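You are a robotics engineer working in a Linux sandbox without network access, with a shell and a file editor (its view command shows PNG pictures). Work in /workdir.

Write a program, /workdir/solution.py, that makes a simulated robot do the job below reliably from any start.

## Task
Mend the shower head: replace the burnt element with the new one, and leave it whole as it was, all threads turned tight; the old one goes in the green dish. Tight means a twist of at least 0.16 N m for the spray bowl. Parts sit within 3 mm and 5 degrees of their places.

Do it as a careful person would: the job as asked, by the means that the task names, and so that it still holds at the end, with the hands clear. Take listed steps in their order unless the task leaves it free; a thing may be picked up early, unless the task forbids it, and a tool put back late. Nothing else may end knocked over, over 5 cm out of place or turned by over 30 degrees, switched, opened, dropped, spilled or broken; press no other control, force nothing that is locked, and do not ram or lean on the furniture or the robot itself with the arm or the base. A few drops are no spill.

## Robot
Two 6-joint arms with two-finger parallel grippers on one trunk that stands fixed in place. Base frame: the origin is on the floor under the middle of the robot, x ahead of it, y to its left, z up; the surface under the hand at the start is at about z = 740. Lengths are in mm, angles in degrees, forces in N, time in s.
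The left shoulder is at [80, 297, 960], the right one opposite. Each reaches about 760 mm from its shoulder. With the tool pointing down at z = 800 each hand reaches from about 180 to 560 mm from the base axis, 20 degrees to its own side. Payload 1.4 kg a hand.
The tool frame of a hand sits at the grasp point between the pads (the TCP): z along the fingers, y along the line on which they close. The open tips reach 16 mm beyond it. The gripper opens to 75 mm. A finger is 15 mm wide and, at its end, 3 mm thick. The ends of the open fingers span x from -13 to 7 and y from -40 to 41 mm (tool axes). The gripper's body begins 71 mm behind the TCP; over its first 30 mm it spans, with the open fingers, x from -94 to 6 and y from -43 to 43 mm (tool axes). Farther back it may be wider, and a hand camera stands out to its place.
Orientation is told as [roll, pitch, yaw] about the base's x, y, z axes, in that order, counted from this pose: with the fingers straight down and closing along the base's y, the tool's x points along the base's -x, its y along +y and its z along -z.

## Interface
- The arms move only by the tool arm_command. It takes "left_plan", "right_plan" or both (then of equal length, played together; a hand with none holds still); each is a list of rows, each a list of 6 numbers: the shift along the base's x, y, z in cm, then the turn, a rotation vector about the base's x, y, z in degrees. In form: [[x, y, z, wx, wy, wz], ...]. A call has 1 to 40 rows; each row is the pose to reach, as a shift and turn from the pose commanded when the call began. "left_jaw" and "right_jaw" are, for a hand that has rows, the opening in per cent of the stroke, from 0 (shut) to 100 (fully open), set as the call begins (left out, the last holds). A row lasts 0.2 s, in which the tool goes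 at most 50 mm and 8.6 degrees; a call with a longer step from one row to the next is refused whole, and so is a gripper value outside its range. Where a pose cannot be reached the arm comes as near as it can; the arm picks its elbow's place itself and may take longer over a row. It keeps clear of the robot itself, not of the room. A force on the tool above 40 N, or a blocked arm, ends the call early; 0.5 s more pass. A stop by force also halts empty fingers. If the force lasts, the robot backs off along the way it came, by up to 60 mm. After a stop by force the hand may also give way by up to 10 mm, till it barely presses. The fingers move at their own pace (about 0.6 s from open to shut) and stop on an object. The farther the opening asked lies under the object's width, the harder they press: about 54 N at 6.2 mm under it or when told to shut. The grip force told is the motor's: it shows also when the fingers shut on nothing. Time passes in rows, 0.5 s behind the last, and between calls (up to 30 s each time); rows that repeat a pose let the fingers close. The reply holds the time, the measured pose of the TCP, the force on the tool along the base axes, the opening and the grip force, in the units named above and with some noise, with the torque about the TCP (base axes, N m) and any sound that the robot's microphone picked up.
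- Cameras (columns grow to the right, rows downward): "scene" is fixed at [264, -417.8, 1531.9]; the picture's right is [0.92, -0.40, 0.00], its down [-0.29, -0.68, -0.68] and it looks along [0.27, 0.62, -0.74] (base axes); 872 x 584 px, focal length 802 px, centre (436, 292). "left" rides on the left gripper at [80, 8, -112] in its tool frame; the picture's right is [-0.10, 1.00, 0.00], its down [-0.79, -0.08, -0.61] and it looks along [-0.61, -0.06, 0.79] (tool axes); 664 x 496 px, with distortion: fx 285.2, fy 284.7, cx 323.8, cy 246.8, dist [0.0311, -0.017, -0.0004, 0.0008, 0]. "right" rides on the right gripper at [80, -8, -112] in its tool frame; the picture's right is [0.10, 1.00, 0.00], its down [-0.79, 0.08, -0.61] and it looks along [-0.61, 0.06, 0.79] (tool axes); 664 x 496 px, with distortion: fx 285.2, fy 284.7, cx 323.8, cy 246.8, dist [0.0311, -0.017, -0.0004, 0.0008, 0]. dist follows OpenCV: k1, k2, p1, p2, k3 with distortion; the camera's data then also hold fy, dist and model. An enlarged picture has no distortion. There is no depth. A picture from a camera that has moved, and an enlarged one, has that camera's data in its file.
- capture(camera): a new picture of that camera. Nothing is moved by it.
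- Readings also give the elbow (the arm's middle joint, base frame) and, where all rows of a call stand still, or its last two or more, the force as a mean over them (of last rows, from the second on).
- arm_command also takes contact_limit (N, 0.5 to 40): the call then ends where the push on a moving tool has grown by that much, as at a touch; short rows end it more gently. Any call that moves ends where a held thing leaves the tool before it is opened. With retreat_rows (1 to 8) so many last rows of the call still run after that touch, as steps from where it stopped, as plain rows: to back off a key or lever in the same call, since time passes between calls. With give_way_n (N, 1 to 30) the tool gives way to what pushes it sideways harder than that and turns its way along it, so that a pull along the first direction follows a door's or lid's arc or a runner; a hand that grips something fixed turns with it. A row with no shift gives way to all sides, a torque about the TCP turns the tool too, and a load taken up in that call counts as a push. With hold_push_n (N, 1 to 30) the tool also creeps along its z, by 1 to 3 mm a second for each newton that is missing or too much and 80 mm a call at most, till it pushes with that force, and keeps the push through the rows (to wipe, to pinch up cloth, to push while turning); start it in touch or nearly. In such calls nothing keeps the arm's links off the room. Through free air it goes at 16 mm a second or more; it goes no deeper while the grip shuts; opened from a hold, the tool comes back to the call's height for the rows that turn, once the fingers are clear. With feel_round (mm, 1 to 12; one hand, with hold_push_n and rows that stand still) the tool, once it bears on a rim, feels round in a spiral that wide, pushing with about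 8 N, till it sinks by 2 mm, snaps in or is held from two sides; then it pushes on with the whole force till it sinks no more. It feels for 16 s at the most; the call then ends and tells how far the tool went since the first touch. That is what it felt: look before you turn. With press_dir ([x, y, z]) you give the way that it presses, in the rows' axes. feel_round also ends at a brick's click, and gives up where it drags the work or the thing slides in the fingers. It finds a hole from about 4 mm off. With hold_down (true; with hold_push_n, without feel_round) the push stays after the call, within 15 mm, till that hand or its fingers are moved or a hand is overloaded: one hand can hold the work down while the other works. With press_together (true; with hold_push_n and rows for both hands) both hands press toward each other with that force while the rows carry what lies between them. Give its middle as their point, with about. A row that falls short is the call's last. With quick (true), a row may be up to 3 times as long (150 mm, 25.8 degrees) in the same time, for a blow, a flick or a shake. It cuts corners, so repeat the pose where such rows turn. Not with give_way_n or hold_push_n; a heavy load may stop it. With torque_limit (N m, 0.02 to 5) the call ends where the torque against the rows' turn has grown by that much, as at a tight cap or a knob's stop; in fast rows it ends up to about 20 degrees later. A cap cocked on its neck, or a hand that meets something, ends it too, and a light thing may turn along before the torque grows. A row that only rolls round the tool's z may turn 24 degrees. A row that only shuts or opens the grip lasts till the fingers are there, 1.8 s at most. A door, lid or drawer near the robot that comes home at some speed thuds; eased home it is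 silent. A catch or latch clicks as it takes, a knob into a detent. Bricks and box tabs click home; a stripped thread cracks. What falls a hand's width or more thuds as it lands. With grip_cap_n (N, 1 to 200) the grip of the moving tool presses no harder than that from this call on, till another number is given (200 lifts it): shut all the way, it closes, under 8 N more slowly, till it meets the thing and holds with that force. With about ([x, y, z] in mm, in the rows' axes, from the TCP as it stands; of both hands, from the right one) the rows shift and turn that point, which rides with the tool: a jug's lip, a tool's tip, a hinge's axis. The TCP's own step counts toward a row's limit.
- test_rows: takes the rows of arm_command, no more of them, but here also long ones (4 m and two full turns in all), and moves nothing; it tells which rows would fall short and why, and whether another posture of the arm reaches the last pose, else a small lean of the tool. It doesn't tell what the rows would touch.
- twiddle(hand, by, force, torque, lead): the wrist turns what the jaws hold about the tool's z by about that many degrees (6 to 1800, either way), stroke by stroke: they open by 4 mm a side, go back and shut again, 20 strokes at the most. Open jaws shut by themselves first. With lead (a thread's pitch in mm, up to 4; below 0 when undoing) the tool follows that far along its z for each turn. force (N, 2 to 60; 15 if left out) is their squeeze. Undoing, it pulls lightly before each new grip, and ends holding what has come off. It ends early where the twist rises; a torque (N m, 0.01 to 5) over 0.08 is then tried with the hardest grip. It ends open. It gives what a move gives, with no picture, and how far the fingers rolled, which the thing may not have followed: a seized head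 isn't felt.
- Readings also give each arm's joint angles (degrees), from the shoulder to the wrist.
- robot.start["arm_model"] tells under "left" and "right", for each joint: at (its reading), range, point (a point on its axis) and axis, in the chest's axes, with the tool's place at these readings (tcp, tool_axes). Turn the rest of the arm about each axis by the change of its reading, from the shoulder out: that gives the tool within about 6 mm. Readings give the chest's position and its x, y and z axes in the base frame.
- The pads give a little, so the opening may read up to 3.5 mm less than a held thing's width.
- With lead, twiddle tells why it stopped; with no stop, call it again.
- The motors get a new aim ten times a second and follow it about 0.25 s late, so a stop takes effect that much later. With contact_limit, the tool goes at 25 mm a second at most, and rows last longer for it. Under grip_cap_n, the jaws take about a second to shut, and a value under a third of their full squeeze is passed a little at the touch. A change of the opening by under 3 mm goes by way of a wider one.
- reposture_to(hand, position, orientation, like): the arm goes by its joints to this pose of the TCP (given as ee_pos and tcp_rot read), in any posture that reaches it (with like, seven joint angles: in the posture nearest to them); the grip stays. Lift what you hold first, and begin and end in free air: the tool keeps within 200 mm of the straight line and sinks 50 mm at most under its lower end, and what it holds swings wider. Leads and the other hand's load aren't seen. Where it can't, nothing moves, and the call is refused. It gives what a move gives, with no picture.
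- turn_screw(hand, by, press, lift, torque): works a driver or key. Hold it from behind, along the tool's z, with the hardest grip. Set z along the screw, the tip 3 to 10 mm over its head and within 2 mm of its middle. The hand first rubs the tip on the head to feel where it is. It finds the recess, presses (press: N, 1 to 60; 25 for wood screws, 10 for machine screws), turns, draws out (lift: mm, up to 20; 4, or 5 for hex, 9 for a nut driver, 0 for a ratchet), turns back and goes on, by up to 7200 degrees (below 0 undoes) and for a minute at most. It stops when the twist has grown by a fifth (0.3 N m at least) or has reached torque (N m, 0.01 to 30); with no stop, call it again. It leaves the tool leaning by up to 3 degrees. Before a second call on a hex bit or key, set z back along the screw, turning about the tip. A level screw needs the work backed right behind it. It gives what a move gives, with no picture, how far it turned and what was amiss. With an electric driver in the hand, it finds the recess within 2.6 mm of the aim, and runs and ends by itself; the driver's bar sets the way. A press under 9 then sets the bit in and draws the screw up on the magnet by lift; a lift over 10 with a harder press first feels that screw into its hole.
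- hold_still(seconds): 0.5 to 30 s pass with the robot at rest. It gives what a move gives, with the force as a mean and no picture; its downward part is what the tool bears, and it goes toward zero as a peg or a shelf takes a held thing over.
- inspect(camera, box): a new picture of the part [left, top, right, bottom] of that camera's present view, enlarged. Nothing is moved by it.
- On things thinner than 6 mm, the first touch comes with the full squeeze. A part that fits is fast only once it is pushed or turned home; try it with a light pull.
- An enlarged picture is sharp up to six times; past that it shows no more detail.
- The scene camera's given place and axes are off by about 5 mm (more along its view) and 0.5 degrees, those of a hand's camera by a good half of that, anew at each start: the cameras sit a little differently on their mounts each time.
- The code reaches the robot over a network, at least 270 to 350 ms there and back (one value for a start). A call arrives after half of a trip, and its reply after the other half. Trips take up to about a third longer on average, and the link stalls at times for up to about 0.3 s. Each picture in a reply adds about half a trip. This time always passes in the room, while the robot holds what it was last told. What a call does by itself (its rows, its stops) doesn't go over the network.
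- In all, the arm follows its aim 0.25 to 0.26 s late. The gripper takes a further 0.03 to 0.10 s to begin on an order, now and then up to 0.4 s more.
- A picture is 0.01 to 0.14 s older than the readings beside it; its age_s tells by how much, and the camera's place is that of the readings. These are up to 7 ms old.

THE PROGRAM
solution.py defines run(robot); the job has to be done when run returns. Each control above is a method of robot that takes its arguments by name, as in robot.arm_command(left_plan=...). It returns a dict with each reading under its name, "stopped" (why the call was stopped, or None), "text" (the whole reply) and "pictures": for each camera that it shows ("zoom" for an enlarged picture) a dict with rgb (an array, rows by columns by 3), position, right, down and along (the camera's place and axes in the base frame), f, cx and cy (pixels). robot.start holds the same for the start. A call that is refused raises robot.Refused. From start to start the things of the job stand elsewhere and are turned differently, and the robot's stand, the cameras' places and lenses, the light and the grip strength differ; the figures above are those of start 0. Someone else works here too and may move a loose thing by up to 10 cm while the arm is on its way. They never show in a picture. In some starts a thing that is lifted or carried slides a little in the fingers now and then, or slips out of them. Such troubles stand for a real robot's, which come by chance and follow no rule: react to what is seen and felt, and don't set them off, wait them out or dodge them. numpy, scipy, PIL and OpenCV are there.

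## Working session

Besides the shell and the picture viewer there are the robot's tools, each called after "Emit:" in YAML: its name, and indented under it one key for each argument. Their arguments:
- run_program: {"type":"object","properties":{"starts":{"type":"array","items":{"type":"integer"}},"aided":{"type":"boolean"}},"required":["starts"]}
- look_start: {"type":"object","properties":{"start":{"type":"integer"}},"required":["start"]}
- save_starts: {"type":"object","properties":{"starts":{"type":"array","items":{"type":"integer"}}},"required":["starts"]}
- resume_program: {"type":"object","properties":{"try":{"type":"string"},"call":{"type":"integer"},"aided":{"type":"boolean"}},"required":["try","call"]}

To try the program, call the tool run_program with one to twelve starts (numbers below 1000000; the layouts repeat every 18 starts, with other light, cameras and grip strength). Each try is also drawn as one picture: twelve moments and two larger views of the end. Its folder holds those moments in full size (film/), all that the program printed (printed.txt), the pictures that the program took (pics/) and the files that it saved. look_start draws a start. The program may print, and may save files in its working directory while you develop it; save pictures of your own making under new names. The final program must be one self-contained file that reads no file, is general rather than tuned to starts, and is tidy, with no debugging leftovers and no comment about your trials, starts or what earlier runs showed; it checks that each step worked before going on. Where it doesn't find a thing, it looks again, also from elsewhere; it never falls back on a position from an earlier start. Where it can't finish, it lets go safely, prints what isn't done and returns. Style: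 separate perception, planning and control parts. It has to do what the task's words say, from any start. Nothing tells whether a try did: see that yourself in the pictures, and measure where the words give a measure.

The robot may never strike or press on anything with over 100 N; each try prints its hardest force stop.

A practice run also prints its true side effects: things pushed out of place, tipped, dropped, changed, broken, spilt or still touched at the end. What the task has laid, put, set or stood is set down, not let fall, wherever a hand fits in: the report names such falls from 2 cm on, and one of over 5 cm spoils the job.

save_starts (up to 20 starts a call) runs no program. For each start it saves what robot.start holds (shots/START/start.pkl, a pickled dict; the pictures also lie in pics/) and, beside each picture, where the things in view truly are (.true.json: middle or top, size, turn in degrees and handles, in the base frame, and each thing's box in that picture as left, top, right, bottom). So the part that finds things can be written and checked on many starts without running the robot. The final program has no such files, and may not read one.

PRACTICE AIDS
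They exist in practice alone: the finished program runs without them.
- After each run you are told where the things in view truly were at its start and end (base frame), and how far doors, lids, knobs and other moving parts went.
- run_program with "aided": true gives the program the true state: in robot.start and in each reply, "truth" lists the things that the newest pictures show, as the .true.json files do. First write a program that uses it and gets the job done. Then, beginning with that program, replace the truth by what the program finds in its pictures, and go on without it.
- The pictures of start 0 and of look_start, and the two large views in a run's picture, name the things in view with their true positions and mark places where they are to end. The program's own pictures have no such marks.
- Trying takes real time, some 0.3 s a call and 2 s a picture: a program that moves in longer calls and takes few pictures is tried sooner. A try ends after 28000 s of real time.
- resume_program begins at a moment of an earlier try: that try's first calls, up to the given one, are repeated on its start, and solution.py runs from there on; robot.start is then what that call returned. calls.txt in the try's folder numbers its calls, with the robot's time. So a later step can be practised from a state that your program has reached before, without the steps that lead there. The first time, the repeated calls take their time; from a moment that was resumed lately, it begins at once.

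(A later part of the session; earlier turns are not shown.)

```bash
cd /workdir; cat src/a_geometry.py src/b_models.py src/b_parts.py src/c_view.py
```

```text
"""Mends the shower head: opens it, swaps the burnt element for the new one and closes it again.

The left hand does the work, guided by its own camera, while the right camera watches the thread.
For pulling the burnt element, one hand holds the housing down.
Parts: geometry, models, perception, planning, control, the job. Units are mm, degrees and N.
"""
import copy
import itertools
import re
from collections import namedtuple

import cv2
import numpy as np
from scipy.spatial import cKDTree
from scipy.spatial.transform import Rotation

# ======================================================================================
# Geometry
# ======================================================================================

X, Y, Z = np.eye(3)
FINGERS_DOWN = np.diag([-1.0, 1.0, -1.0])


def unit(v):
    v = np.asarray(v, float)
    return v / np.maximum(np.linalg.norm(v, axis=-1, keepdims=True), 1e-12)


def turn(vector):
    """Rotation matrix of a rotation vector given in degrees."""
    return Rotation.from_rotvec(np.radians(vector)).as_matrix()


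def turn_vector(matrix):
    return np.degrees(Rotation.from_matrix(matrix).as_rotvec())


def swing(a, b):
    """The smallest rotation that takes direction a to direction b."""
    return Rotation.align_vectors([unit(b)], [unit(a)])[0].as_matrix()


def angle_between(a, b):
    return float(np.degrees(np.arccos(np.clip(unit(a) @ unit(b), -1, 1))))


def heading(v):
    return float(np.degrees(np.arctan2(v[1], v[0])))


def wrap(angle, period=360.0):
    return (angle + period / 2) % period - period / 2


def flat(v):
    return np.asarray(v, float) * [1, 1, 0]


def attitude(yaw, lean=0.0, roll=0.0):
    """Tool axes: fingers lean from straight down towards the heading `yaw`, then roll."""
    return turn(Z * yaw) @ turn(-Y * lean) @ FINGERS_DOWN @ turn(Z * roll)


class Pose:
    """A rigid placement: axes R (columns) and origin p."""

    def __init__(self, p=(0, 0, 0), R=None):
        self.p = np.array(p, float)
        self.R = np.eye(3) if R is None else np.array(R, float)

    def __matmul__(self, other):
        return Pose(self.at(other.p), self.R @ other.R)

    def inverse(self):
        return Pose(-self.p @ self.R, self.R.T)

    def at(self, points):
        return np.asarray(points, float) @ self.R.T + self.p

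    def local(self, points):
        return (np.asarray(points, float) - self.p) @ self.R

    def shifted(self, d):
        return Pose(self.p + d, self.R)

    def turned(self, rotation, about=None):
        about = self.p if about is None else np.asarray(about, float)
        return Pose(about + rotation @ (self.p - about), rotation @ self.R)

    @property
    def axis(self):
        return self.R[:, 2]

    @property
    def yaw(self):
        return heading(self.R[:, 0])

    @property
    def tilt(self):
        return angle_between(self.axis, Z)

    @property
    def lying(self):
        return self.tilt > 50


# ======================================================================================
# Models: the shapes of the parts and of the hand
# ======================================================================================

ANY, INWARD, OUTWARD, ABOVE, BELOW = (0, 0), (-1, 0), (1, 0), (0, 1), (0, -1)


def ring(r, h, lighter=ANY):
    """A circular edge; `lighter` is the side on which it looks lighter."""
    return r, h, lighter


def wall(r0, h0, r1, h1, lighter=ANY):
    """A round wall, of which the two sides of the outline show."""
    return r0, h0, r1, h1, lighter


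class Shape:
    """A round part, in its own frame: origin at the middle of its foot, z along its axis.

    profile: its cut as (radius, height) corners, which hides what lies behind it.
    lines: straight edges, as (one end, other end, direction of the lighter side).
    """

    def __init__(self, profile=(), rings=(), walls=(), lines=()):
        self.profile = np.array(profile, float).reshape(-1, 2)
        self.rings, self.walls = list(rings), list(walls)
        self.lines = np.array(lines, float).reshape(-1, 3, 3)
        self.radius, self.height = self.profile.max(0) if len(self.profile) else (0.0, 0.0)

    def topped(self, other, height):
        """This part with another one on it."""
        return Shape([*self.profile, *(other.profile + [0, height])],
                     self.rings + [ring(r, h + height, lighter) for r, h, lighter in other.rings],
                     self.walls + [wall(r0, h0 + height, r1, h1 + height, lighter)
                                   for r0, h0, r1, h1, lighter in other.walls])

    def edges(self, eye, step):
        """Point, tangent and lighter side along all edges, as seen from `eye` (part's frame)."""
        found = []
        for r, h, (out, up) in self.rings:
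            a = np.linspace(0, 2 * np.pi, max(20, int(2 * np.pi * r / step)), endpoint=False)
            radial = np.stack([np.cos(a), np.sin(a), 0 * a], 1)
            found.append((r * radial + h * Z, np.cross(Z, radial), out * radial + up * Z))
        lines = list(self.lines)
        for r0, h0, r1, h1, (out, _) in self.walls:
            cosine = (r0 + (r1 - r0) * (eye[2] - h0) / (h1 - h0)) / max(np.hypot(*eye[:2]), 1e-6)
            if abs(cosine) < 0.98:
                for side in (-1, 1):
                    a = np.arctan2(eye[1], eye[0]) + side * np.arccos(cosine)
                    radial = np.array([np.cos(a), np.sin(a), 0])
                    lines.append((r0 * radial + h0 * Z, r1 * radial + h1 * Z, out * radial))
        for a, b, lighter in lines:
            n = max(3, int(np.linalg.norm(b - a) / step))
            points = a + np.outer((np.arange(n) + 0.5) / n, b - a)
            found.append((points, np.tile(unit(b - a), (n, 1)), np.tile(lighter, (n, 1))))
        return [np.concatenate(column) for column in zip(*found)]

    def hides(self, eye, points, grow=0.0):
        """Which points this part hides from `eye` (both in the part's frame)."""
        ray = points - eye
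        end = 1 - 2.0 / np.linalg.norm(ray, axis=1)
        hidden = np.zeros(len(points), bool)
        profile = self.profile + [grow - 0.15, 0]
        with np.errstate(divide="ignore", invalid="ignore"):
            for (r0, h0), (r1, h1) in zip(profile[:-1], profile[1:]):
                if h0 == h1:
                    t = (h0 - eye[2]) / ray[:, 2]
                    r = np.linalg.norm(eye[:2] + t[:, None] * ray[:, :2], axis=1)
                    hidden |= (t > 0) & (t < end) & (r >= min(r0, r1) - grow) & (r <= max(r0, r1))
                    continue
                slope = (r1 - r0) / (h1 - h0)
                r_eye, r_ray = r0 + slope * (eye[2] - h0), slope * ray[:, 2]
                a = ray[:, 0] ** 2 + ray[:, 1] ** 2 - r_ray ** 2
                b = ray[:, :2] @ eye[:2] - r_eye * r_ray
                root = np.sqrt(b * b - a * (eye[:2] @ eye[:2] - r_eye ** 2))
                for t in ((-b - root) / a, (-b + root) / a):
                    h = eye[2] + t * ray[:, 2]
                    hidden |= (t > 0) & (t < end) & (h >= min(h0, h1) - grow) & (h <= max(h0, h1) + grow)
        return hidden


BOARD_TOP = 752.0
WORK_AREA = np.array([[230.0, -480.0], [730.0, 680.0]])
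BOARD_SPAN = np.array([[-110.0, -360.0], [230.0, 360.0]])   # from the housing; x along its handle

CRADLE = [(30, 51, 14), (30, -51, 14), (-59, 0, 14), (92, 0, 32)]   # its blocks: x, y and radius

RIM, FLOOR, SOCKET_TOP = 45.0, 30.0, 39.0                   # heights in the housing
PIN_OFFSET, PIN_LENGTH, HOLE_RADIUS = 9.0, 8.0, 2.9
ELEMENT_SEAT = SOCKET_TOP - PIN_LENGTH
THREAD_PITCH, THREAD_LENGTH = 3.0, 7.5
FINGERTIP = 16.0                                            # beyond the tool's origin
FACE, BOWL_SEAT = 55.2, 36.0                                # the bowl's face; its foot when tight

HOUSING = Shape(
    [(0, 0), (52, 0), (52, RIM), (46.8, RIM), (46.8, FLOOR), (23.4, FLOOR), (23.4, SOCKET_TOP), (0, SOCKET_TOP)],
    rings=[ring(52, RIM, INWARD), ring(46.8, RIM, OUTWARD), ring(52, 30.2, ABOVE), ring(53.1, 26.8, (1, -1)),
           ring(23.4, SOCKET_TOP), ring(23.4, FLOOR, OUTWARD)],
    walls=[wall(52, 30.2, 52, RIM, INWARD), wall(23.4, FLOOR, 23.4, SOCKET_TOP, OUTWARD)])
HOUSING_SIDE = Shape(HOUSING.profile, HOUSING.rings + [ring(52, 0, ABOVE)],
                     HOUSING.walls + [wall(52, 2, 52, 26, INWARD)])

CHAMBER = Shape([(0, 0), (27, 0), (27, 56), (0, 56)],
                rings=[ring(27, 0), ring(24.5, 0, OUTWARD), ring(27, 56), ring(7, 56, OUTWARD)],
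                walls=[wall(27, 0, 27, 56)])

ELEMENT = Shape([(0, 8), (16, 8), (16, 13), (14, 13), (14, 38), (16, 38), (16, 49), (0, 49)],
                rings=[ring(16, 8), ring(16, 13), ring(16, 38), ring(15.9, 49)],
                walls=[wall(16, 8, 16, 13), wall(14, 15, 14, 37), wall(16, 38, 16, 48.5)])

BOWL = Shape([(0, 0), (56, 0), (56, 13), (47.2, 51), (47.2, FACE), (16.2, FACE), (16.2, 72), (0, 72)],
             rings=[ring(56, 0), ring(47.2, FACE), ring(44, FACE, OUTWARD), ring(16.2, FACE, OUTWARD),
                    ring(16.3, 72)],
             walls=[wall(56, 0, 56, 13, INWARD), wall(56, 13, 47, 51, INWARD), wall(16.4, FACE, 16.4, 72, OUTWARD)])
NOZZLES = np.array([turn(Z * 360 * k / n) @ [r, 0, FACE]
                    for r, n in ((23, 24), (29, 30), (35, 36), (40, 42)) for k in range(n)])
NOZZLE_PERIOD = 60.0


def finger_outline(width):
    """The edges of both fingers against what lies behind them, in the tool frame."""
    lines = []
    for side in (-1, 1):
        def at(x, thickness, z):
            return x, side * (width / 2 + thickness), z
        lines += [(at(6, 0.4, 14.9), at(6, 1.8, 14.9), Z),
                  (at(6, 3.4, 13), at(6, 6.8, -6), side * Y),
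                  (at(6, 8.8, -14), at(6, 18.85, -38), side * Y),
                  (at(-11.8, 0.2, 8), at(-38.3, 1.8, -22), -side * Y)]
    return Shape(lines=lines)


def hand_hulls(width):
    """Convex hulls (tool frame) of what the hand's own camera sees of the hand."""
    tip = [(7, -1, 16), (7, 3.5, 16), (-7, -1, 17), (7, 8.5, -10), (-29, -1, -10), (7, -1, -10)]
    root = [(7, 8.5, -10), (-29, -1, -10), (7, -1, -10), (7, 27, -50), (7, 27, -70), (7, -1, -70), (-80, -1, -52)]
    hulls = [(np.array(part) + [0, width / 2, 0]) * [1, side, 1] for part in (tip, root) for side in (-1, 1)]
    return hulls + [np.array(list(itertools.product((-94, 7), (-60, 60), (-60, -100))), float)]


# ======================================================================================
# Perception
# ======================================================================================

MAP_BORDER = 300


def camera_of(picture):
    u, _, vt = np.linalg.svd(np.stack([picture["right"], picture["down"], picture["along"]], 1))
    return Pose(picture["position"], u @ vt)


class View:
    """One picture without distortion, with its camera. `hulls` are bodies that block the sight."""

    def __init__(self, picture, hulls=(), camera=None):
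        rgb = np.ascontiguousarray(picture["rgb"])
        self.f = float(picture["f"])
        self.centre = np.array([picture["cx"], picture["cy"]], float) - 0.5
        if picture.get("dist") is not None:
            lens = np.array([[self.f, 0, self.centre[0]], [0, picture["fy"], self.centre[1]], [0, 0, 1]])
            plain = lens.copy()
            plain[1, 1] = self.f
            rgb = cv2.undistort(rgb, lens, np.asarray(picture["dist"], float), None, plain)
        self.camera = camera or camera_of(picture)
        self.rgb = rgb
        self.size = np.array(rgb.shape[1::-1])
        self.tone = np.log(cv2.GaussianBlur(rgb.astype(np.float32), (0, 0), 0.9) + 25)
        self.maps = {}
        self.blocked = np.zeros(rgb.shape[:2], np.uint8)
        for hull in hulls:
            outline = cv2.convexHull(np.clip(self.project(hull), -2e4, 2e4).astype(np.int32))
            cv2.fillConvexPoly(self.blocked, outline, 1)

    def project(self, points):
        q = self.camera.local(points)
        return self.centre + self.f * q[..., :2] / np.maximum(q[..., 2:], 1.0)

    def rays(self, pixels):
        q = (np.asarray(pixels, float) - self.centre) / self.f
        return unit(np.concatenate([q, np.ones_like(q[..., :1])], -1) @ self.camera.R.T)

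    def on_plane(self, pixels, point, normal=Z):
        """Where the rays of these pixels meet a plane."""
        rays = self.rays(pixels)
        return self.camera.p + rays * (((point - self.camera.p) @ normal) / (rays @ normal))[..., None]

    def scale(self, point):
        """Pixels per mm at a point."""
        return self.f / max(self.camera.local(point)[2], 1.0)

    def shows(self, pixels, border=2):
        inside = np.all((pixels >= border) & (pixels < self.size - 1 - border), axis=-1)
        at = np.clip(np.round(pixels), 0, self.size - 1).astype(int)
        return inside & (self.blocked[at[..., 1], at[..., 0]] == 0)

    @staticmethod
    def sample(image, pixels):
        grid = np.asarray(pixels, np.float32).reshape(len(pixels), -1, 2)
        values = cv2.remap(image, grid, None, cv2.INTER_LINEAR, borderMode=cv2.BORDER_REPLICATE)
        return values.reshape(np.shape(pixels)[:-1] + image.shape[2:])


class Fit:
    """A pose found in a picture, and the share of the model's edges that were met there."""

    def __init__(self, pose, share=0.0, count=0):
        self.pose, self.share, self.count = pose, share, count


def visible_edges(view, shape, pose, others=(), clip=True):
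    """The part's edge points that should show (in its frame) with their pixels and normals.

    Where the lighter side is known (`signed`), the normal points to it.
    """
    eye = pose.local(view.camera.p)
    points, tangents, lighter = shape.edges(eye, max(6.0 / view.scale(pose.p), 0.5))
    world = pose.at(points)
    keep = ~shape.hides(eye, points)
    for other, place in others:
        keep &= ~other.hides(place.local(view.camera.p), place.local(world), grow=1.0)
    pixels = view.project(world)
    normals = unit(view.project(pose.at(points + 0.1 * tangents)) - pixels)[:, ::-1] * [1, -1]
    side = np.sum((view.project(pose.at(points + 0.1 * lighter)) - pixels) * normals, 1)
    normals[side < 0] *= -1
    if clip:
        keep &= view.shows(pixels)
    return points[keep], pixels[keep], normals[keep], np.any(lighter != 0, 1)[keep]


def nearest_edges(view, pixels, normals, signed, reach):
    """For each point: the offset (px) along its normal to the likeliest edge, and its contrast."""
    steps = np.arange(-int(reach) - 3, int(reach) + 4)
    across = normals[:, ::-1] * [1, -1]
    grid = (pixels[:, None, None] + steps[None, :, None, None] * normals[:, None, None]
            + np.array([-2, 0, 2])[None, None, :, None] * across[:, None, None])
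    line = view.sample(view.tone, grid).mean(2)
    change = line[:, 2:] - line[:, :-2]
    rise = np.linalg.norm(change, axis=2)
    before, here, after = rise[:, :-2], rise[:, 1:-1], rise[:, 2:]
    offsets = steps[2:-2]
    merit = np.sqrt(np.minimum(here, 0.5)) * np.exp(-(offsets / (reach + 1.0)) ** 2)
    merit *= (here >= before) & (here > after) & (~signed[:, None] | (change[:, 1:-1].sum(2) > 0))
    rows, best = np.arange(len(pixels)), merit.argmax(1)
    a, b, c = before[rows, best], here[rows, best], after[rows, best]
    between = np.clip(0.5 * (a - c) / np.minimum(a - 2 * b + c, -1e-6), -0.5, 0.5)
    return offsets[best] + between, b * (merit[rows, best] > 0)


def solve_pose(view, pose, points, targets, normals, trust, spread, prior, sway):
    """Moves the pose so that its points meet their target pixels, along the given normals.

    sway: how far the position (mm), the tilt and the spin (degrees) may lie from `prior`.
    Returns the pose and what each point misses by (px).
    """
    stiffness = 1.0 / np.array([sway[0]] * 3 + [sway[1], sway[1], sway[2]]) ** 2
    middle = Z * points[:, 2].mean()
    for _ in range(3):
        world = pose.at(points)
        miss = np.sum((targets - view.project(world)) * normals, 1)
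        q = view.camera.local(world)
        pull = np.column_stack([normals, -np.sum(normals * q[:, :2], 1) / q[:, 2]]) * (view.f / q[:, 2:])
        pull = pull @ view.camera.R.T @ pose.R
        slope = np.hstack([pull, np.radians(np.cross(points - middle, pull))])
        weight = trust / (1 + (miss / spread) ** 2) ** 2 / 4.0
        drift = np.r_[pose.local(prior.at(middle)) - middle, turn_vector(pose.R.T @ prior.R)]
        step = np.linalg.solve(slope.T @ (slope * weight[:, None]) + np.diag(stiffness),
                               slope.T @ (weight * miss) + stiffness * drift)
        pose = pose.turned(turn(pose.R @ step[3:]), pose.at(middle)).shifted(pose.R @ step[:3])
    return pose, np.sum((targets - view.project(pose.at(points))) * normals, 1)


def refine(view, shape, pose, others=(), reach=3.0, prior=None, sway=(20.0, 5.0, 0.01)):
    """Moves the pose, which may be `reach` mm off, till the model's edges lie on the picture's."""
    prior = prior or pose
    scale = view.scale(pose.at(Z * shape.height / 2))
    fit = Fit(pose)
    for span in np.geomspace(max(reach * scale, 3.0), 2.5, 6):
        points, pixels, normals, signed = visible_edges(view, shape, pose, others)
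        if len(points) < 12:
            return Fit(pose)
        offsets, contrast = nearest_edges(view, pixels, normals, signed, span)
        trust = np.clip((contrast - 0.025) / 0.1, 0, 1)
        pose, miss = solve_pose(view, pose, points, pixels + offsets[:, None] * normals, normals,
                                trust, 0.3 * span, prior, sway)
        met = trust * (np.abs(miss) < max(1.0, 0.3 * scale))
        fit = Fit(pose, float(met.mean()), float(met.sum()))
    return fit


def edge_maps(view, shrink):
    """How strongly an edge shows at or next to each pixel, for 16 directions of its lighter side."""
    tone = cv2.resize(view.tone, None, fx=1 / shrink, fy=1 / shrink, interpolation=cv2.INTER_AREA)
    gx, gy = (cv2.Sobel(tone, cv2.CV_32F, *order) / 4 for order in ((1, 0), (0, 1)))
    xx, xy, yy = (gx * gx).sum(2), (gx * gy).sum(2), (gy * gy).sum(2)
    strength = np.clip((np.sqrt(xx + yy) - 0.03) / 0.2, 0, 1)
    strength *= 1 - cv2.resize(view.blocked, tone.shape[1::-1], interpolation=cv2.INTER_NEAREST)
    direction = 0.5 * np.arctan2(2 * xy, xx - yy)
    gx, gy = gx.sum(2), gy.sum(2)
    maps = []
    for a in np.arange(16) * np.pi / 8:
        match = strength * np.cos(direction - a) ** 8 * (gx * np.cos(a) + gy * np.sin(a) > 0)
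        match = cv2.GaussianBlur(cv2.dilate(match.astype(np.float32), np.ones((3, 3))), (0, 0), 0.8)
        maps.append(match - 0.5 * cv2.blur(match, (15, 15)))
    return maps + [np.maximum(maps[k], maps[k - 8]) for k in range(16)]


def search(view, shape, guesses, reach, others=(), keep=4, detail=45):
    """Slides the outline of each guessed pose over the picture; returns the best scores and poses.

    detail: the part's radius in pixels, at most, when the picture is shrunk for this.
    """
    centre = guesses[0].at(Z * shape.height / 2)
    shrink = max(1.0, round(2 * view.scale(centre) * max(shape.radius, 20) / detail) / 2)
    n = int(np.clip(reach * view.scale(centre) / shrink, 2, MAP_BORDER / 2))
    if shrink not in view.maps:
        view.maps[shrink] = [np.pad(m, MAP_BORDER) for m in edge_maps(view, shrink)]
    found = []
    for guess in guesses:
        _, pixels, normals, signed = visible_edges(view, shape, guess, others, clip=False)
        cells = np.round((pixels + 0.5) / shrink - 0.5).astype(int) + MAP_BORDER - n
        bins = np.round(np.arctan2(normals[:, 1], normals[:, 0]) * 8 / np.pi).astype(int) % 16 + 16 * ~signed
        score = np.zeros((2 * n + 1, 2 * n + 1), np.float32)
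        for (x, y), k in zip(cells, bins):
            window = view.maps[shrink][k][max(y, 0):y + 2 * n + 1, max(x, 0):x + 2 * n + 1]
            if min(x, y) >= 0 and window.shape == score.shape:
                score += window
        score /= max(len(cells), 20)
        middle = guess.at(Z * shape.height / 2)
        for _ in range(2):
            y, x = np.unravel_index(score.argmax(), score.shape)
            ray = view.rays(view.project(middle) + shrink * np.array([x - n, y - n]))
            found.append((float(score[y, x]), guess.turned(swing(middle - view.camera.p, ray), view.camera.p)))
            score[max(y - 4, 0):y + 5, max(x - 4, 0):x + 5] = -1
    return sorted(found, key=lambda item: -item[0])[:keep]


def locate(view, shape, guess, reach, others=(), sway=(20.0, 5.0, 0.01)):
    """Finds a part that lies within `reach` mm of the guess."""
    sight = unit(guess.at(Z * shape.height / 2) - view.camera.p)
    depths = np.linspace(-1, 1, 5) * min(reach, 15.0)
    starts = search(view, shape, [guess.shifted(sight * d) for d in depths], reach, others)
    fits = [refine(view, shape, start, others, 3.0, guess, sway) for _, start in starts]
    best = max(fits, key=lambda fit: fit.count)
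    return refine(view, shape, best.pose, others, 1.5, guess, sway)
```

```bash
cd /workdir; cat src/d_find.py src/e_plan.py
```

```text
def dark_spots(view, size):
    """Pixel centres of small dark spots, about `size` pixels across."""
    grey = cv2.GaussianBlur(view.rgb.astype(np.float32).mean(2), (0, 0), 0.6)
    kernel = cv2.getStructuringElement(cv2.MORPH_ELLIPSE, (int(size * 1.2) * 2 + 3,) * 2)
    ground = cv2.morphologyEx(grey, cv2.MORPH_CLOSE, kernel)
    depth = (ground - grey) / (ground + 10)
    count, labels, stats, _ = cv2.connectedComponentsWithStats((depth > 0.18).astype(np.uint8))
    rows, columns = np.indices(grey.shape)
    mass, x, y = (np.bincount(labels.ravel(), (depth * term).ravel(), count) for term in (1, columns, rows))
    fits = (stats[:, 4] > 0.12 * size ** 2) & (stats[:, 2:4].max(1) < 2.2 * size + 2)
    spots = np.column_stack([x, y])[fits] / mass[fits, None]
    return spots[view.shows(spots)]


def fit_nozzles(view, pose):
    """Sharpens a bowl's pose, its spin included (up to the pattern's period), on its nozzles."""
    scale = view.scale(pose.at(Z * FACE))
    spots = dark_spots(view, 2.2 * scale)
    if len(spots) < 25:
        return Fit(pose)
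    tree = cKDTree(spots)
    on_face = pose.local(view.on_plane(spots, pose.at(Z * FACE), pose.axis))
    on_face = on_face[np.abs(np.hypot(on_face[:, 0], on_face[:, 1]) - 32) < 14, :2]
    pattern = cKDTree(NOZZLES[:, :2])
    shifts = np.array(list(itertools.product(np.linspace(-2.4, 2.4, 7), repeat=2)))
    trials = []
    for spin in np.arange(-0.5, 0.5, 1 / 40) * NOZZLE_PERIOD:
        gaps = pattern.query((on_face - shifts[:, None]) @ turn(Z * spin)[:2, :2])[0]
        score = np.exp(-gaps ** 2 / 1.5).sum(1)
        trials.append((score.max(), spin, shifts[score.argmax()]))
    best = Fit(pose)
    for _, spin, shift in sorted(trials, key=lambda trial: -trial[0])[:4]:
        trial = pose @ Pose([*shift, 0], turn(Z * spin))
        open_ = view.shows(view.project(trial.at(NOZZLES))) & ~BOWL.hides(trial.local(view.camera.p), NOZZLES, 0.5)
        points = NOZZLES[open_]
        if len(points) < 25:
            continue
        for spread in (1.0, 0.7, 0.4, 0.25):
            nearest = spots[tree.query(view.project(trial.at(points)))[1]]
            trial, miss = solve_pose(view, trial, np.repeat(points, 2, 0), np.repeat(nearest, 2, 0),
                                     np.tile(np.eye(2), (len(points), 1)), 1.0, spread * scale, trial, (20, 10, 10))
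        met = np.linalg.norm(miss.reshape(-1, 2), axis=1) < max(0.25 * scale, 0.6)
        if met.sum() > best.count:
            best = Fit(trial, float(met.mean()), float(met.sum()))
    return best


def fit_pins(view, pose):
    """Gives an element's pose the spin (up to half a turn) at which its brass pins show."""
    rgb = cv2.GaussianBlur(view.rgb.astype(np.float32), (0, 0), 0.9)
    brass = np.clip(((rgb[..., 1] - rgb[..., 2]) / (rgb[..., 1] + 8) - 0.5) / 0.12, -1, 1)
    eye = pose.local(view.camera.p)
    across = unit(np.cross(Z, eye))
    pin = np.array([across * x + Z * h for h in np.arange(-0.1, PIN_LENGTH, 0.2) for x in np.arange(-1.9, 2, 0.2)
                    if abs(x) < 1.2 + 0.4 * h])
    best = Fit(pose)
    for spin in np.arange(-90, 90, 1.0):
        points = np.concatenate([pin + turn(Z * spin) @ Y * y for y in (-PIN_OFFSET, PIN_OFFSET)])
        pixels = view.project(pose.at(points))
        votes = view.sample(brass, pixels) * (view.shows(pixels) & ~ELEMENT.hides(eye, points))
        if votes.sum() > max(best.count, 25):
            best = Fit(pose @ Pose(R=turn(Z * spin)), votes.sum() / np.abs(votes).sum(), votes.sum())
    return best


def right_way_round(view, shape, fit):
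    """The fit of a lying part, turned end for end if that suits the picture clearly better."""
    if not fit.pose.lying:
        return fit
    turned = refine(view, shape, fit.pose @ Pose(Z * (shape.profile[0, 1] + shape.height), turn(X * 180)))
    return turned if turned.share > fit.share + 0.08 else fit


def fit_holes(view, pose):
    """Gives the housing's pose the spin, within 14 degrees, at which the socket's two holes show."""
    span = np.arange(-4.6, 4.7, 0.1)
    patch = np.array([[x, y, SOCKET_TOP] for x in span for y in span if np.hypot(x, y) < 4.6])
    inside = np.hypot(patch[:, 0], patch[:, 1]) < HOLE_RADIUS

    def contrast(spin, y):
        tone = view.sample(view.tone, view.project(pose.at(patch + turn(Z * spin) @ Y * y)))
        unlike = np.minimum(np.linalg.norm(tone - np.median(tone[~inside], 0), axis=1), 0.3)
        return unlike[inside].mean() - unlike[~inside].mean()
    spin = max(np.arange(-14, 14.1, 0.5), key=lambda spin: contrast(spin, PIN_OFFSET) + contrast(spin, -PIN_OFFSET))
    return pose @ Pose(R=turn(Z * spin))


def is_blue(tone):
    return (tone[..., 2] - tone[..., 0] > 0.38) & (tone[..., 2] - tone[..., 1] > 0.12)


def is_red(tone):
    warm, yellow = tone[..., 0] - tone[..., 1], tone[..., 1] - tone[..., 2]
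    return (warm > 0.42) & (warm - yellow > 0.32)


def is_dull(tone):
    return np.ptp(tone, axis=-1) < 0.5


def is_green(tone):
    return (tone[..., 1] - tone[..., 0] > 0.08) & (2 * tone[..., 1] - tone[..., 0] - tone[..., 2] > 0.33)


def is_wood(tone):
    return (tone[..., 0] - tone[..., 2] > 0.45) & (tone[..., 1] - tone[..., 2] > 0.25) & (tone[..., 0] > 4.7)


def patches(view, colour, height, least):
    """Middles of the patches of a colour (over `least` mm square), laid at a height; largest first."""
    mask = (colour(view.tone) & (view.blocked == 0)).astype(np.uint8)
    _, _, stats, middles = cv2.connectedComponentsWithStats(cv2.morphologyEx(mask, cv2.MORPH_OPEN, np.ones((2, 2))))
    found = []
    for pixels, middle in zip(stats[1:, 4], middles[1:]):
        if view.rays(middle)[2] < -0.05:
            point = view.on_plane(middle, Z * height)
            area = pixels / view.scale(point) ** 2
            if area > least and np.all((point[:2] > WORK_AREA[0]) & (point[:2] < WORK_AREA[1])):
                found.append((area, point))
    return [point for _, point in sorted(found, key=lambda item: -item[0])]


def at_height(view, pose, shape, height):
    """Slides a pose along the line of sight till its middle lies at a height."""
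    middle = pose.at(Z * shape.height / 2)
    return pose.shifted(view.on_plane(view.project(middle), Z * height) - middle)


def find_handle(view, bowl):
    """The heading of the white handle under the screwed-on bowl, or None."""
    headings = np.arange(0, 360, 2.0)
    plumb = Pose(bowl.p, swing(Z, bowl.axis))
    white = np.median(view.sample(view.tone, view.project(plumb.at(0.95 * NOZZLES + Z * 2.8))), 0)

    def whiteness(across):
        strip = np.array([[r, y, 22 - BOWL_SEAT] for r in np.arange(66, 110, 4) for y in across], float)
        points = np.concatenate([strip @ turn(Z * a).T for a in headings])
        pixels, eye = view.project(plumb.at(points)), plumb.local(view.camera.p)
        seen = view.shows(pixels) & ~BOWL.hides(eye, points, 4)
        seen &= ~HOUSING.hides(eye + Z * BOWL_SEAT, points + Z * BOWL_SEAT, 4)
        tone = view.sample(view.tone, pixels) - white
        return (seen & (tone.min(1) > -0.4) & (np.ptp(tone, axis=1) < 0.25)).reshape(len(headings), -1).mean(1)

    score = whiteness((-5, 0, 5)) - whiteness((-32, 32))
    if score.max() < 0.35:
        return None
    offsets = wrap(headings - headings[score.argmax()])
    near = (np.abs(offsets) < 16) & (score > 0)
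    return headings[score.argmax()] + np.average(offsets[near], weights=score[near])


def find_dish(view, near, reach):
    """Fits the dish (origin on its floor) within `reach` of a point, by its rim: its floor may gleam."""
    cell, border = 2.0, 44
    span = np.arange(-reach - border * cell, reach + border * cell + 1, cell)
    square = np.stack(np.meshgrid(*[np.arange(-border, border + 1) * cell] * 2), -1)
    patterns = {}
    for yaw in np.arange(0, 90, 5.0):
        beyond = np.linalg.norm(np.maximum(np.abs(square @ turn(Z * yaw)[:2, :2]) - 40, 0), axis=-1) - 13
        rim, around = np.abs(beyond) < 2.5, np.abs(beyond - 9) < 5
        patterns[yaw] = (rim / rim.sum() - 0.5 * around / around.sum()).astype(np.float32)
    best = Fit(None)
    for rise in np.arange(-36, 37, 4.0) if np.linalg.norm(near - view.camera.p) < 500 else [0.0]:
        plane = np.stack(np.broadcast_arrays(near[0] + span, near[1] + span[:, None], BOARD_TOP + 20 + rise), -1)
        pixels = view.project(plane)
        green = view.shows(pixels) & (view.camera.local(plane)[..., 2] > 20) & is_green(view.sample(view.tone, pixels))
        for yaw, pattern in patterns.items():
            score = cv2.matchTemplate(green.astype(np.float32), pattern, cv2.TM_CCORR)
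            row, column = np.unravel_index(score.argmax(), score.shape)
            if score.max() > best.share:
                best = Fit(Pose([*plane[row + border, column + border, :2], BOARD_TOP + 4], turn(Z * yaw)), score.max())
    return best


def dish_filled(view, dish):
    """Whether something dark that isn't green lies in the dish."""
    span = np.arange(-46, 47, 2.0)
    tone = view.sample(view.tone, view.project(dish.at([[x, y, 16] for x in span for y in span])))
    return np.mean((tone[:, 0] > tone[:, 1] - 0.03) & (tone[:, 1] < 4.9)) > 0.06


def resting_poses(shape, spot, step):
    """The ways in which a part can stand or lie on a spot."""
    lying = [turn(Z * angle) @ turn(Y * 90) for angle in np.arange(0, 360, step)]
    return [Pose(spot)] + [Pose(spot + Z * shape.radius - R @ Z * shape.height / 2, R) for R in lying]


def top_shows(view, shape, pose, colour):
    """Whether the top end of a part has a colour."""
    radius, height = shape.profile[-2]
    points = [[0, 0, height - 8]] + [turn(Z * a) @ [radius / 2, 0, height - 4] for a in (0, 90, 180, 270)]
    return colour(view.sample(view.tone, view.project(pose.at(points)))).mean() > 0.5


def likely_spots(view, shape, colour, spots):
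    """Where on the board a part seems to stand or lie in a wide picture, likeliest first."""
    found = []
    for spot in spots:
        if view.camera.local(spot)[2] > 100 and view.shows(view.project(spot)):
            for score, pose in search(view, shape, resting_poses(shape, spot, 20), 45, keep=3, detail=20):
                middle = at_height(view, pose, shape, spot[2] + shape.height / 2).at(Z * shape.height / 2)
                if top_shows(view, shape, pose, colour):
                    found.append((score, middle - Z * shape.height / 2))
    found.sort(key=lambda item: -item[0])
    return [spot for k, (_, spot) in enumerate(found)
            if all(np.linalg.norm(spot - better) > shape.radius for _, better in found[:k])]


def fit_resting(view, shape, colour, spot):
    """Fits a part that stands or lies about a spot, in an enlarged picture."""
    fits = [Fit(Pose(spot))]
    for _, start in search(view, shape, resting_poses(shape, spot, 12), 30, keep=8, detail=25):
        fit = refine(view, shape, start, reach=4.0, sway=(20.0, 15.0, 0.01))
        if top_shows(view, shape, fit.pose, colour):
            fits.append(fit)
    return right_way_round(view, shape, max(fits, key=lambda fit: fit.share * fit.count))


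# ======================================================================================
# Planning
# ======================================================================================

ARM_BASES = {"left": np.array([60.0, 300.0, 960.0]), "right": np.array([60.0, -300.0, 960.0])}
UPPER_ARM, FOREARM = 264.0, 252.2
PAD = np.array([0.0, 0.0, 8.0])        # the point of the tool frame that goes onto a part's axis
CAMERA = np.array([87.0, 0.0, -121.0])


def bearing(side, point):
    return heading(np.asarray(point) - ARM_BASES[side])


def tool_yaw(side, tool):
    """The heading of a tool pose, within half a turn of the arm's own."""
    return bearing(side, tool.p) + wrap(heading(tool.R[:, 1]) - 90 - bearing(side, tool.p))


def joint_margin(side, tool):
    """How far the arm stays from its nearest limit (mm of reach or degrees of a wrist joint)."""
    wrist = tool.at([-43.9, 0, -166.3])
    out = unit(flat(wrist - ARM_BASES[side]))
    across = np.cross(Z, out)
    pointing = unit(tool.axis - (tool.axis @ across) * across)
    span = wrist - 73.7 * pointing - ARM_BASES[side] - 20 * out
    length = min(np.linalg.norm(span), UPPER_ARM + FOREARM - 0.01)
    bend = np.arccos(np.clip((FOREARM ** 2 + length ** 2 - UPPER_ARM ** 2) / (2 * FOREARM * length), -1, 1))
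    pitch = np.degrees(np.arctan2(span[2], span @ out) - bend - np.arctan2(pointing[2], pointing @ out)) - 14.15
    sideways = np.degrees(np.arcsin(tool.axis @ across))
    roll = angle_between(across - (across @ tool.axis) * tool.axis, tool.R[:, 1])
    return min(UPPER_ARM + FOREARM - np.linalg.norm(span), span @ out - 90,
               84 - abs(wrap(pitch)), 88 - abs(sideways), 118 - roll)


def grasp_pose(point, yaw, lean, roll=0.0):
    """The tool pose that has the pads at a point."""
    axes = attitude(yaw, lean, roll)
    return Pose(point - axes @ PAD, axes)


class Body:
    """The hand and its load as upright pegs: a point of the tool frame, a radius and a depth."""

    def __init__(self, width, load=None, grip=None):
        finger = [(0, 2, 11, 7), (-10, 4, -10, 16), (-5, 13, -50, 15), (-45, 13, -50, 18), (-78, 10, -60, 16)]
        balls = [(x, side * (width / 2 + y), z, r) for x, y, z, r in finger for side in (-1, 1)]
        balls += [(*CAMERA, 24), (40, 0, -121, 12), (-20, 0, -100, 36), (-65, 0, -100, 36), (-44, 0, -166, 45)]
        self.balls = np.array(balls, float)
        self.load, self.grip = load, grip

    def pegs(self, tool):
        """Rows of x, y, lowest z and radius."""
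        radii = self.balls[:, 3]
        pegs = np.column_stack([tool.at(self.balls[:, :3]) - np.outer(radii, Z), radii])
        if self.load:
            pegs = np.vstack([pegs, load_pegs(self.load, tool @ self.grip)])
        return pegs


def load_pegs(shape, pose):
    droop = shape.radius * np.hypot(*pose.axis[:2])
    return np.array([[*(pose.at(Z * h) - Z * droop), shape.radius] for h in (0, shape.height)])


class Obstacles:
    """What stands on the board, as upright posts (x, y, top, radius), and the card behind it."""

    def __init__(self, posts=(), board=None):
        self.posts = np.array(posts, float).reshape(-1, 4)
        self.board = board

    def gaps(self, pegs):
        """Sideways and upward gaps between each peg and each post."""
        apart = np.linalg.norm(pegs[:, None, :2] - self.posts[:, :2], axis=2)
        return apart - pegs[:, None, 3] - self.posts[:, 3], pegs[:, None, 2] - self.posts[:, 2]

    def clearance(self, pegs):
        room = np.maximum(*self.gaps(pegs)).min(initial=100.0)
        if self.board:
            room = min(room, (BOARD_SPAN[1, 0] + 15 - self.board.local(pegs[:, :3])[:, 0] - pegs[:, 3]).min())
        return room

    def lift(self, pegs, margin):
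        """How far the pegs must rise to keep the margin from the board and from all posts."""
        sideways, upward = self.gaps(pegs)
        return margin - min(upward[sideways < margin + 10].min(initial=1e3), pegs[:, 2].min() - BOARD_TOP)


def between(side, start, goal, fractions):
    """Poses on the way from start to goal, swinging round the arm's base."""
    base = ARM_BASES[side]
    polar = np.array([[bearing(side, pose.p), np.linalg.norm(flat(pose.p - base)), pose.p[2] - base[2],
                       tool_yaw(side, pose)] for pose in (start, goal)])
    first, last = (turn(-Z * yaw) @ pose.R for yaw, pose in zip(polar[:, 3], (start, goal)))
    rest = turn_vector(last @ first.T)
    poses = []
    for f in fractions:
        angle, radius, height, yaw = polar[0] + f * (polar[1] - polar[0])
        poses.append(Pose(base + turn(Z * angle) @ [radius, 0, height], turn(Z * yaw) @ turn(f * rest) @ first))
    return poses


def relieved(side, tool):
    """The tool pose, leaning outward as far as the arm needs it."""
    if joint_margin(side, tool) > 10:
        return tool
    across = np.cross(unit(flat(tool.p - ARM_BASES[side])), Z)
    lean = max(range(0, 41, 4), key=lambda a: min(joint_margin(side, tool.turned(turn(across * a))), 10) - a / 8)
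    return tool.turned(turn(across * lean))


def raised(poses, body, obstacles, margin):
    """Poses of a way, lifted into one hump over the obstacles."""
    needed = np.array([pose.p[2] + max(obstacles.lift(body.pegs(pose), margin), 0) for pose in poses])
    steps = np.arange(len(poses))
    sloped = (needed - 14.0 * np.maximum(np.abs(steps[:, None] - steps) - 1, 0)).max(1)
    heights = np.maximum(sloped, np.minimum(np.maximum.accumulate(needed), np.maximum.accumulate(needed[::-1])[::-1]))
    return [pose.shifted(Z * (z - pose.p[2])) for pose, z in zip(poses, heights)]


def route(side, start, goal, body, obstacles, margin):
    """A low way over the obstacles: straight up, across and straight down, as needed."""
    sweep = np.linalg.norm(flat(goal.p - start.p)) + 2.5 * np.linalg.norm(turn_vector(goal.R @ start.R.T))
    poses = raised(between(side, start, goal, np.linspace(0, 1, int(sweep / 12) + 2)), body, obstacles, margin)
    return raised([relieved(side, pose) for pose in poses], body, obstacles, margin) + [goal]


def paced(start, poses, step, angle):
    """Poses along a way at an even pace: at most `step` mm and `angle` degrees apart."""
    way = [start] + list(poses)
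    turns = [turn_vector(b.R @ a.R.T) for a, b in zip(way, way[1:])]
    costs = [max(np.linalg.norm(b.p - a.p) / step, np.linalg.norm(w) / angle, 1e-6)
             for a, b, w in zip(way, way[1:], turns)]
    marks = np.r_[0, np.cumsum(costs)]
    result = []
    for mark in np.linspace(0, marks[-1], int(np.ceil(marks[-1])) + 1)[1:]:
        k = min(np.searchsorted(marks, mark) - 1, len(costs) - 1)
        f = (mark - marks[k]) / costs[k]
        result.append(Pose(way[k].p + f * (way[k + 1].p - way[k].p), turn(f * turns[k]) @ way[k].R))
    return result


def ease(side, poses, body, obstacles):
    """A merit of a set of tool poses: negative if one is out of reach or touches something."""
    reach = min(joint_margin(side, pose) for pose in poses) - 6
    room = min(obstacles.clearance(body.pegs(pose)) for pose in poses) - 4
    worst = min(reach, room, min(pose.at(CAMERA)[2] for pose in poses) - BOARD_TOP - 38)
    return worst if worst < 0 else np.sqrt(min(reach, 40)) + np.sqrt(min(room, 25))


def viewpoint(side, point, distance):
    """The tool pose from which the camera looks down on a point, past the fingers, as steeply as it can."""
    yaw, tools = bearing(side, point), []
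    for lean in range(10, 51, 5):
        axes = attitude(yaw, lean)
        tools.append(Pose(point - axes @ (CAMERA + distance * turn(-Y * 12) @ Z), axes))
    return max(tools, key=lambda tool: min(joint_margin(side, tool), 15))


def yaws_around(side, point, spread=115):
    return bearing(side, point) + np.arange(-spread, spread + 1, 5.0)
```

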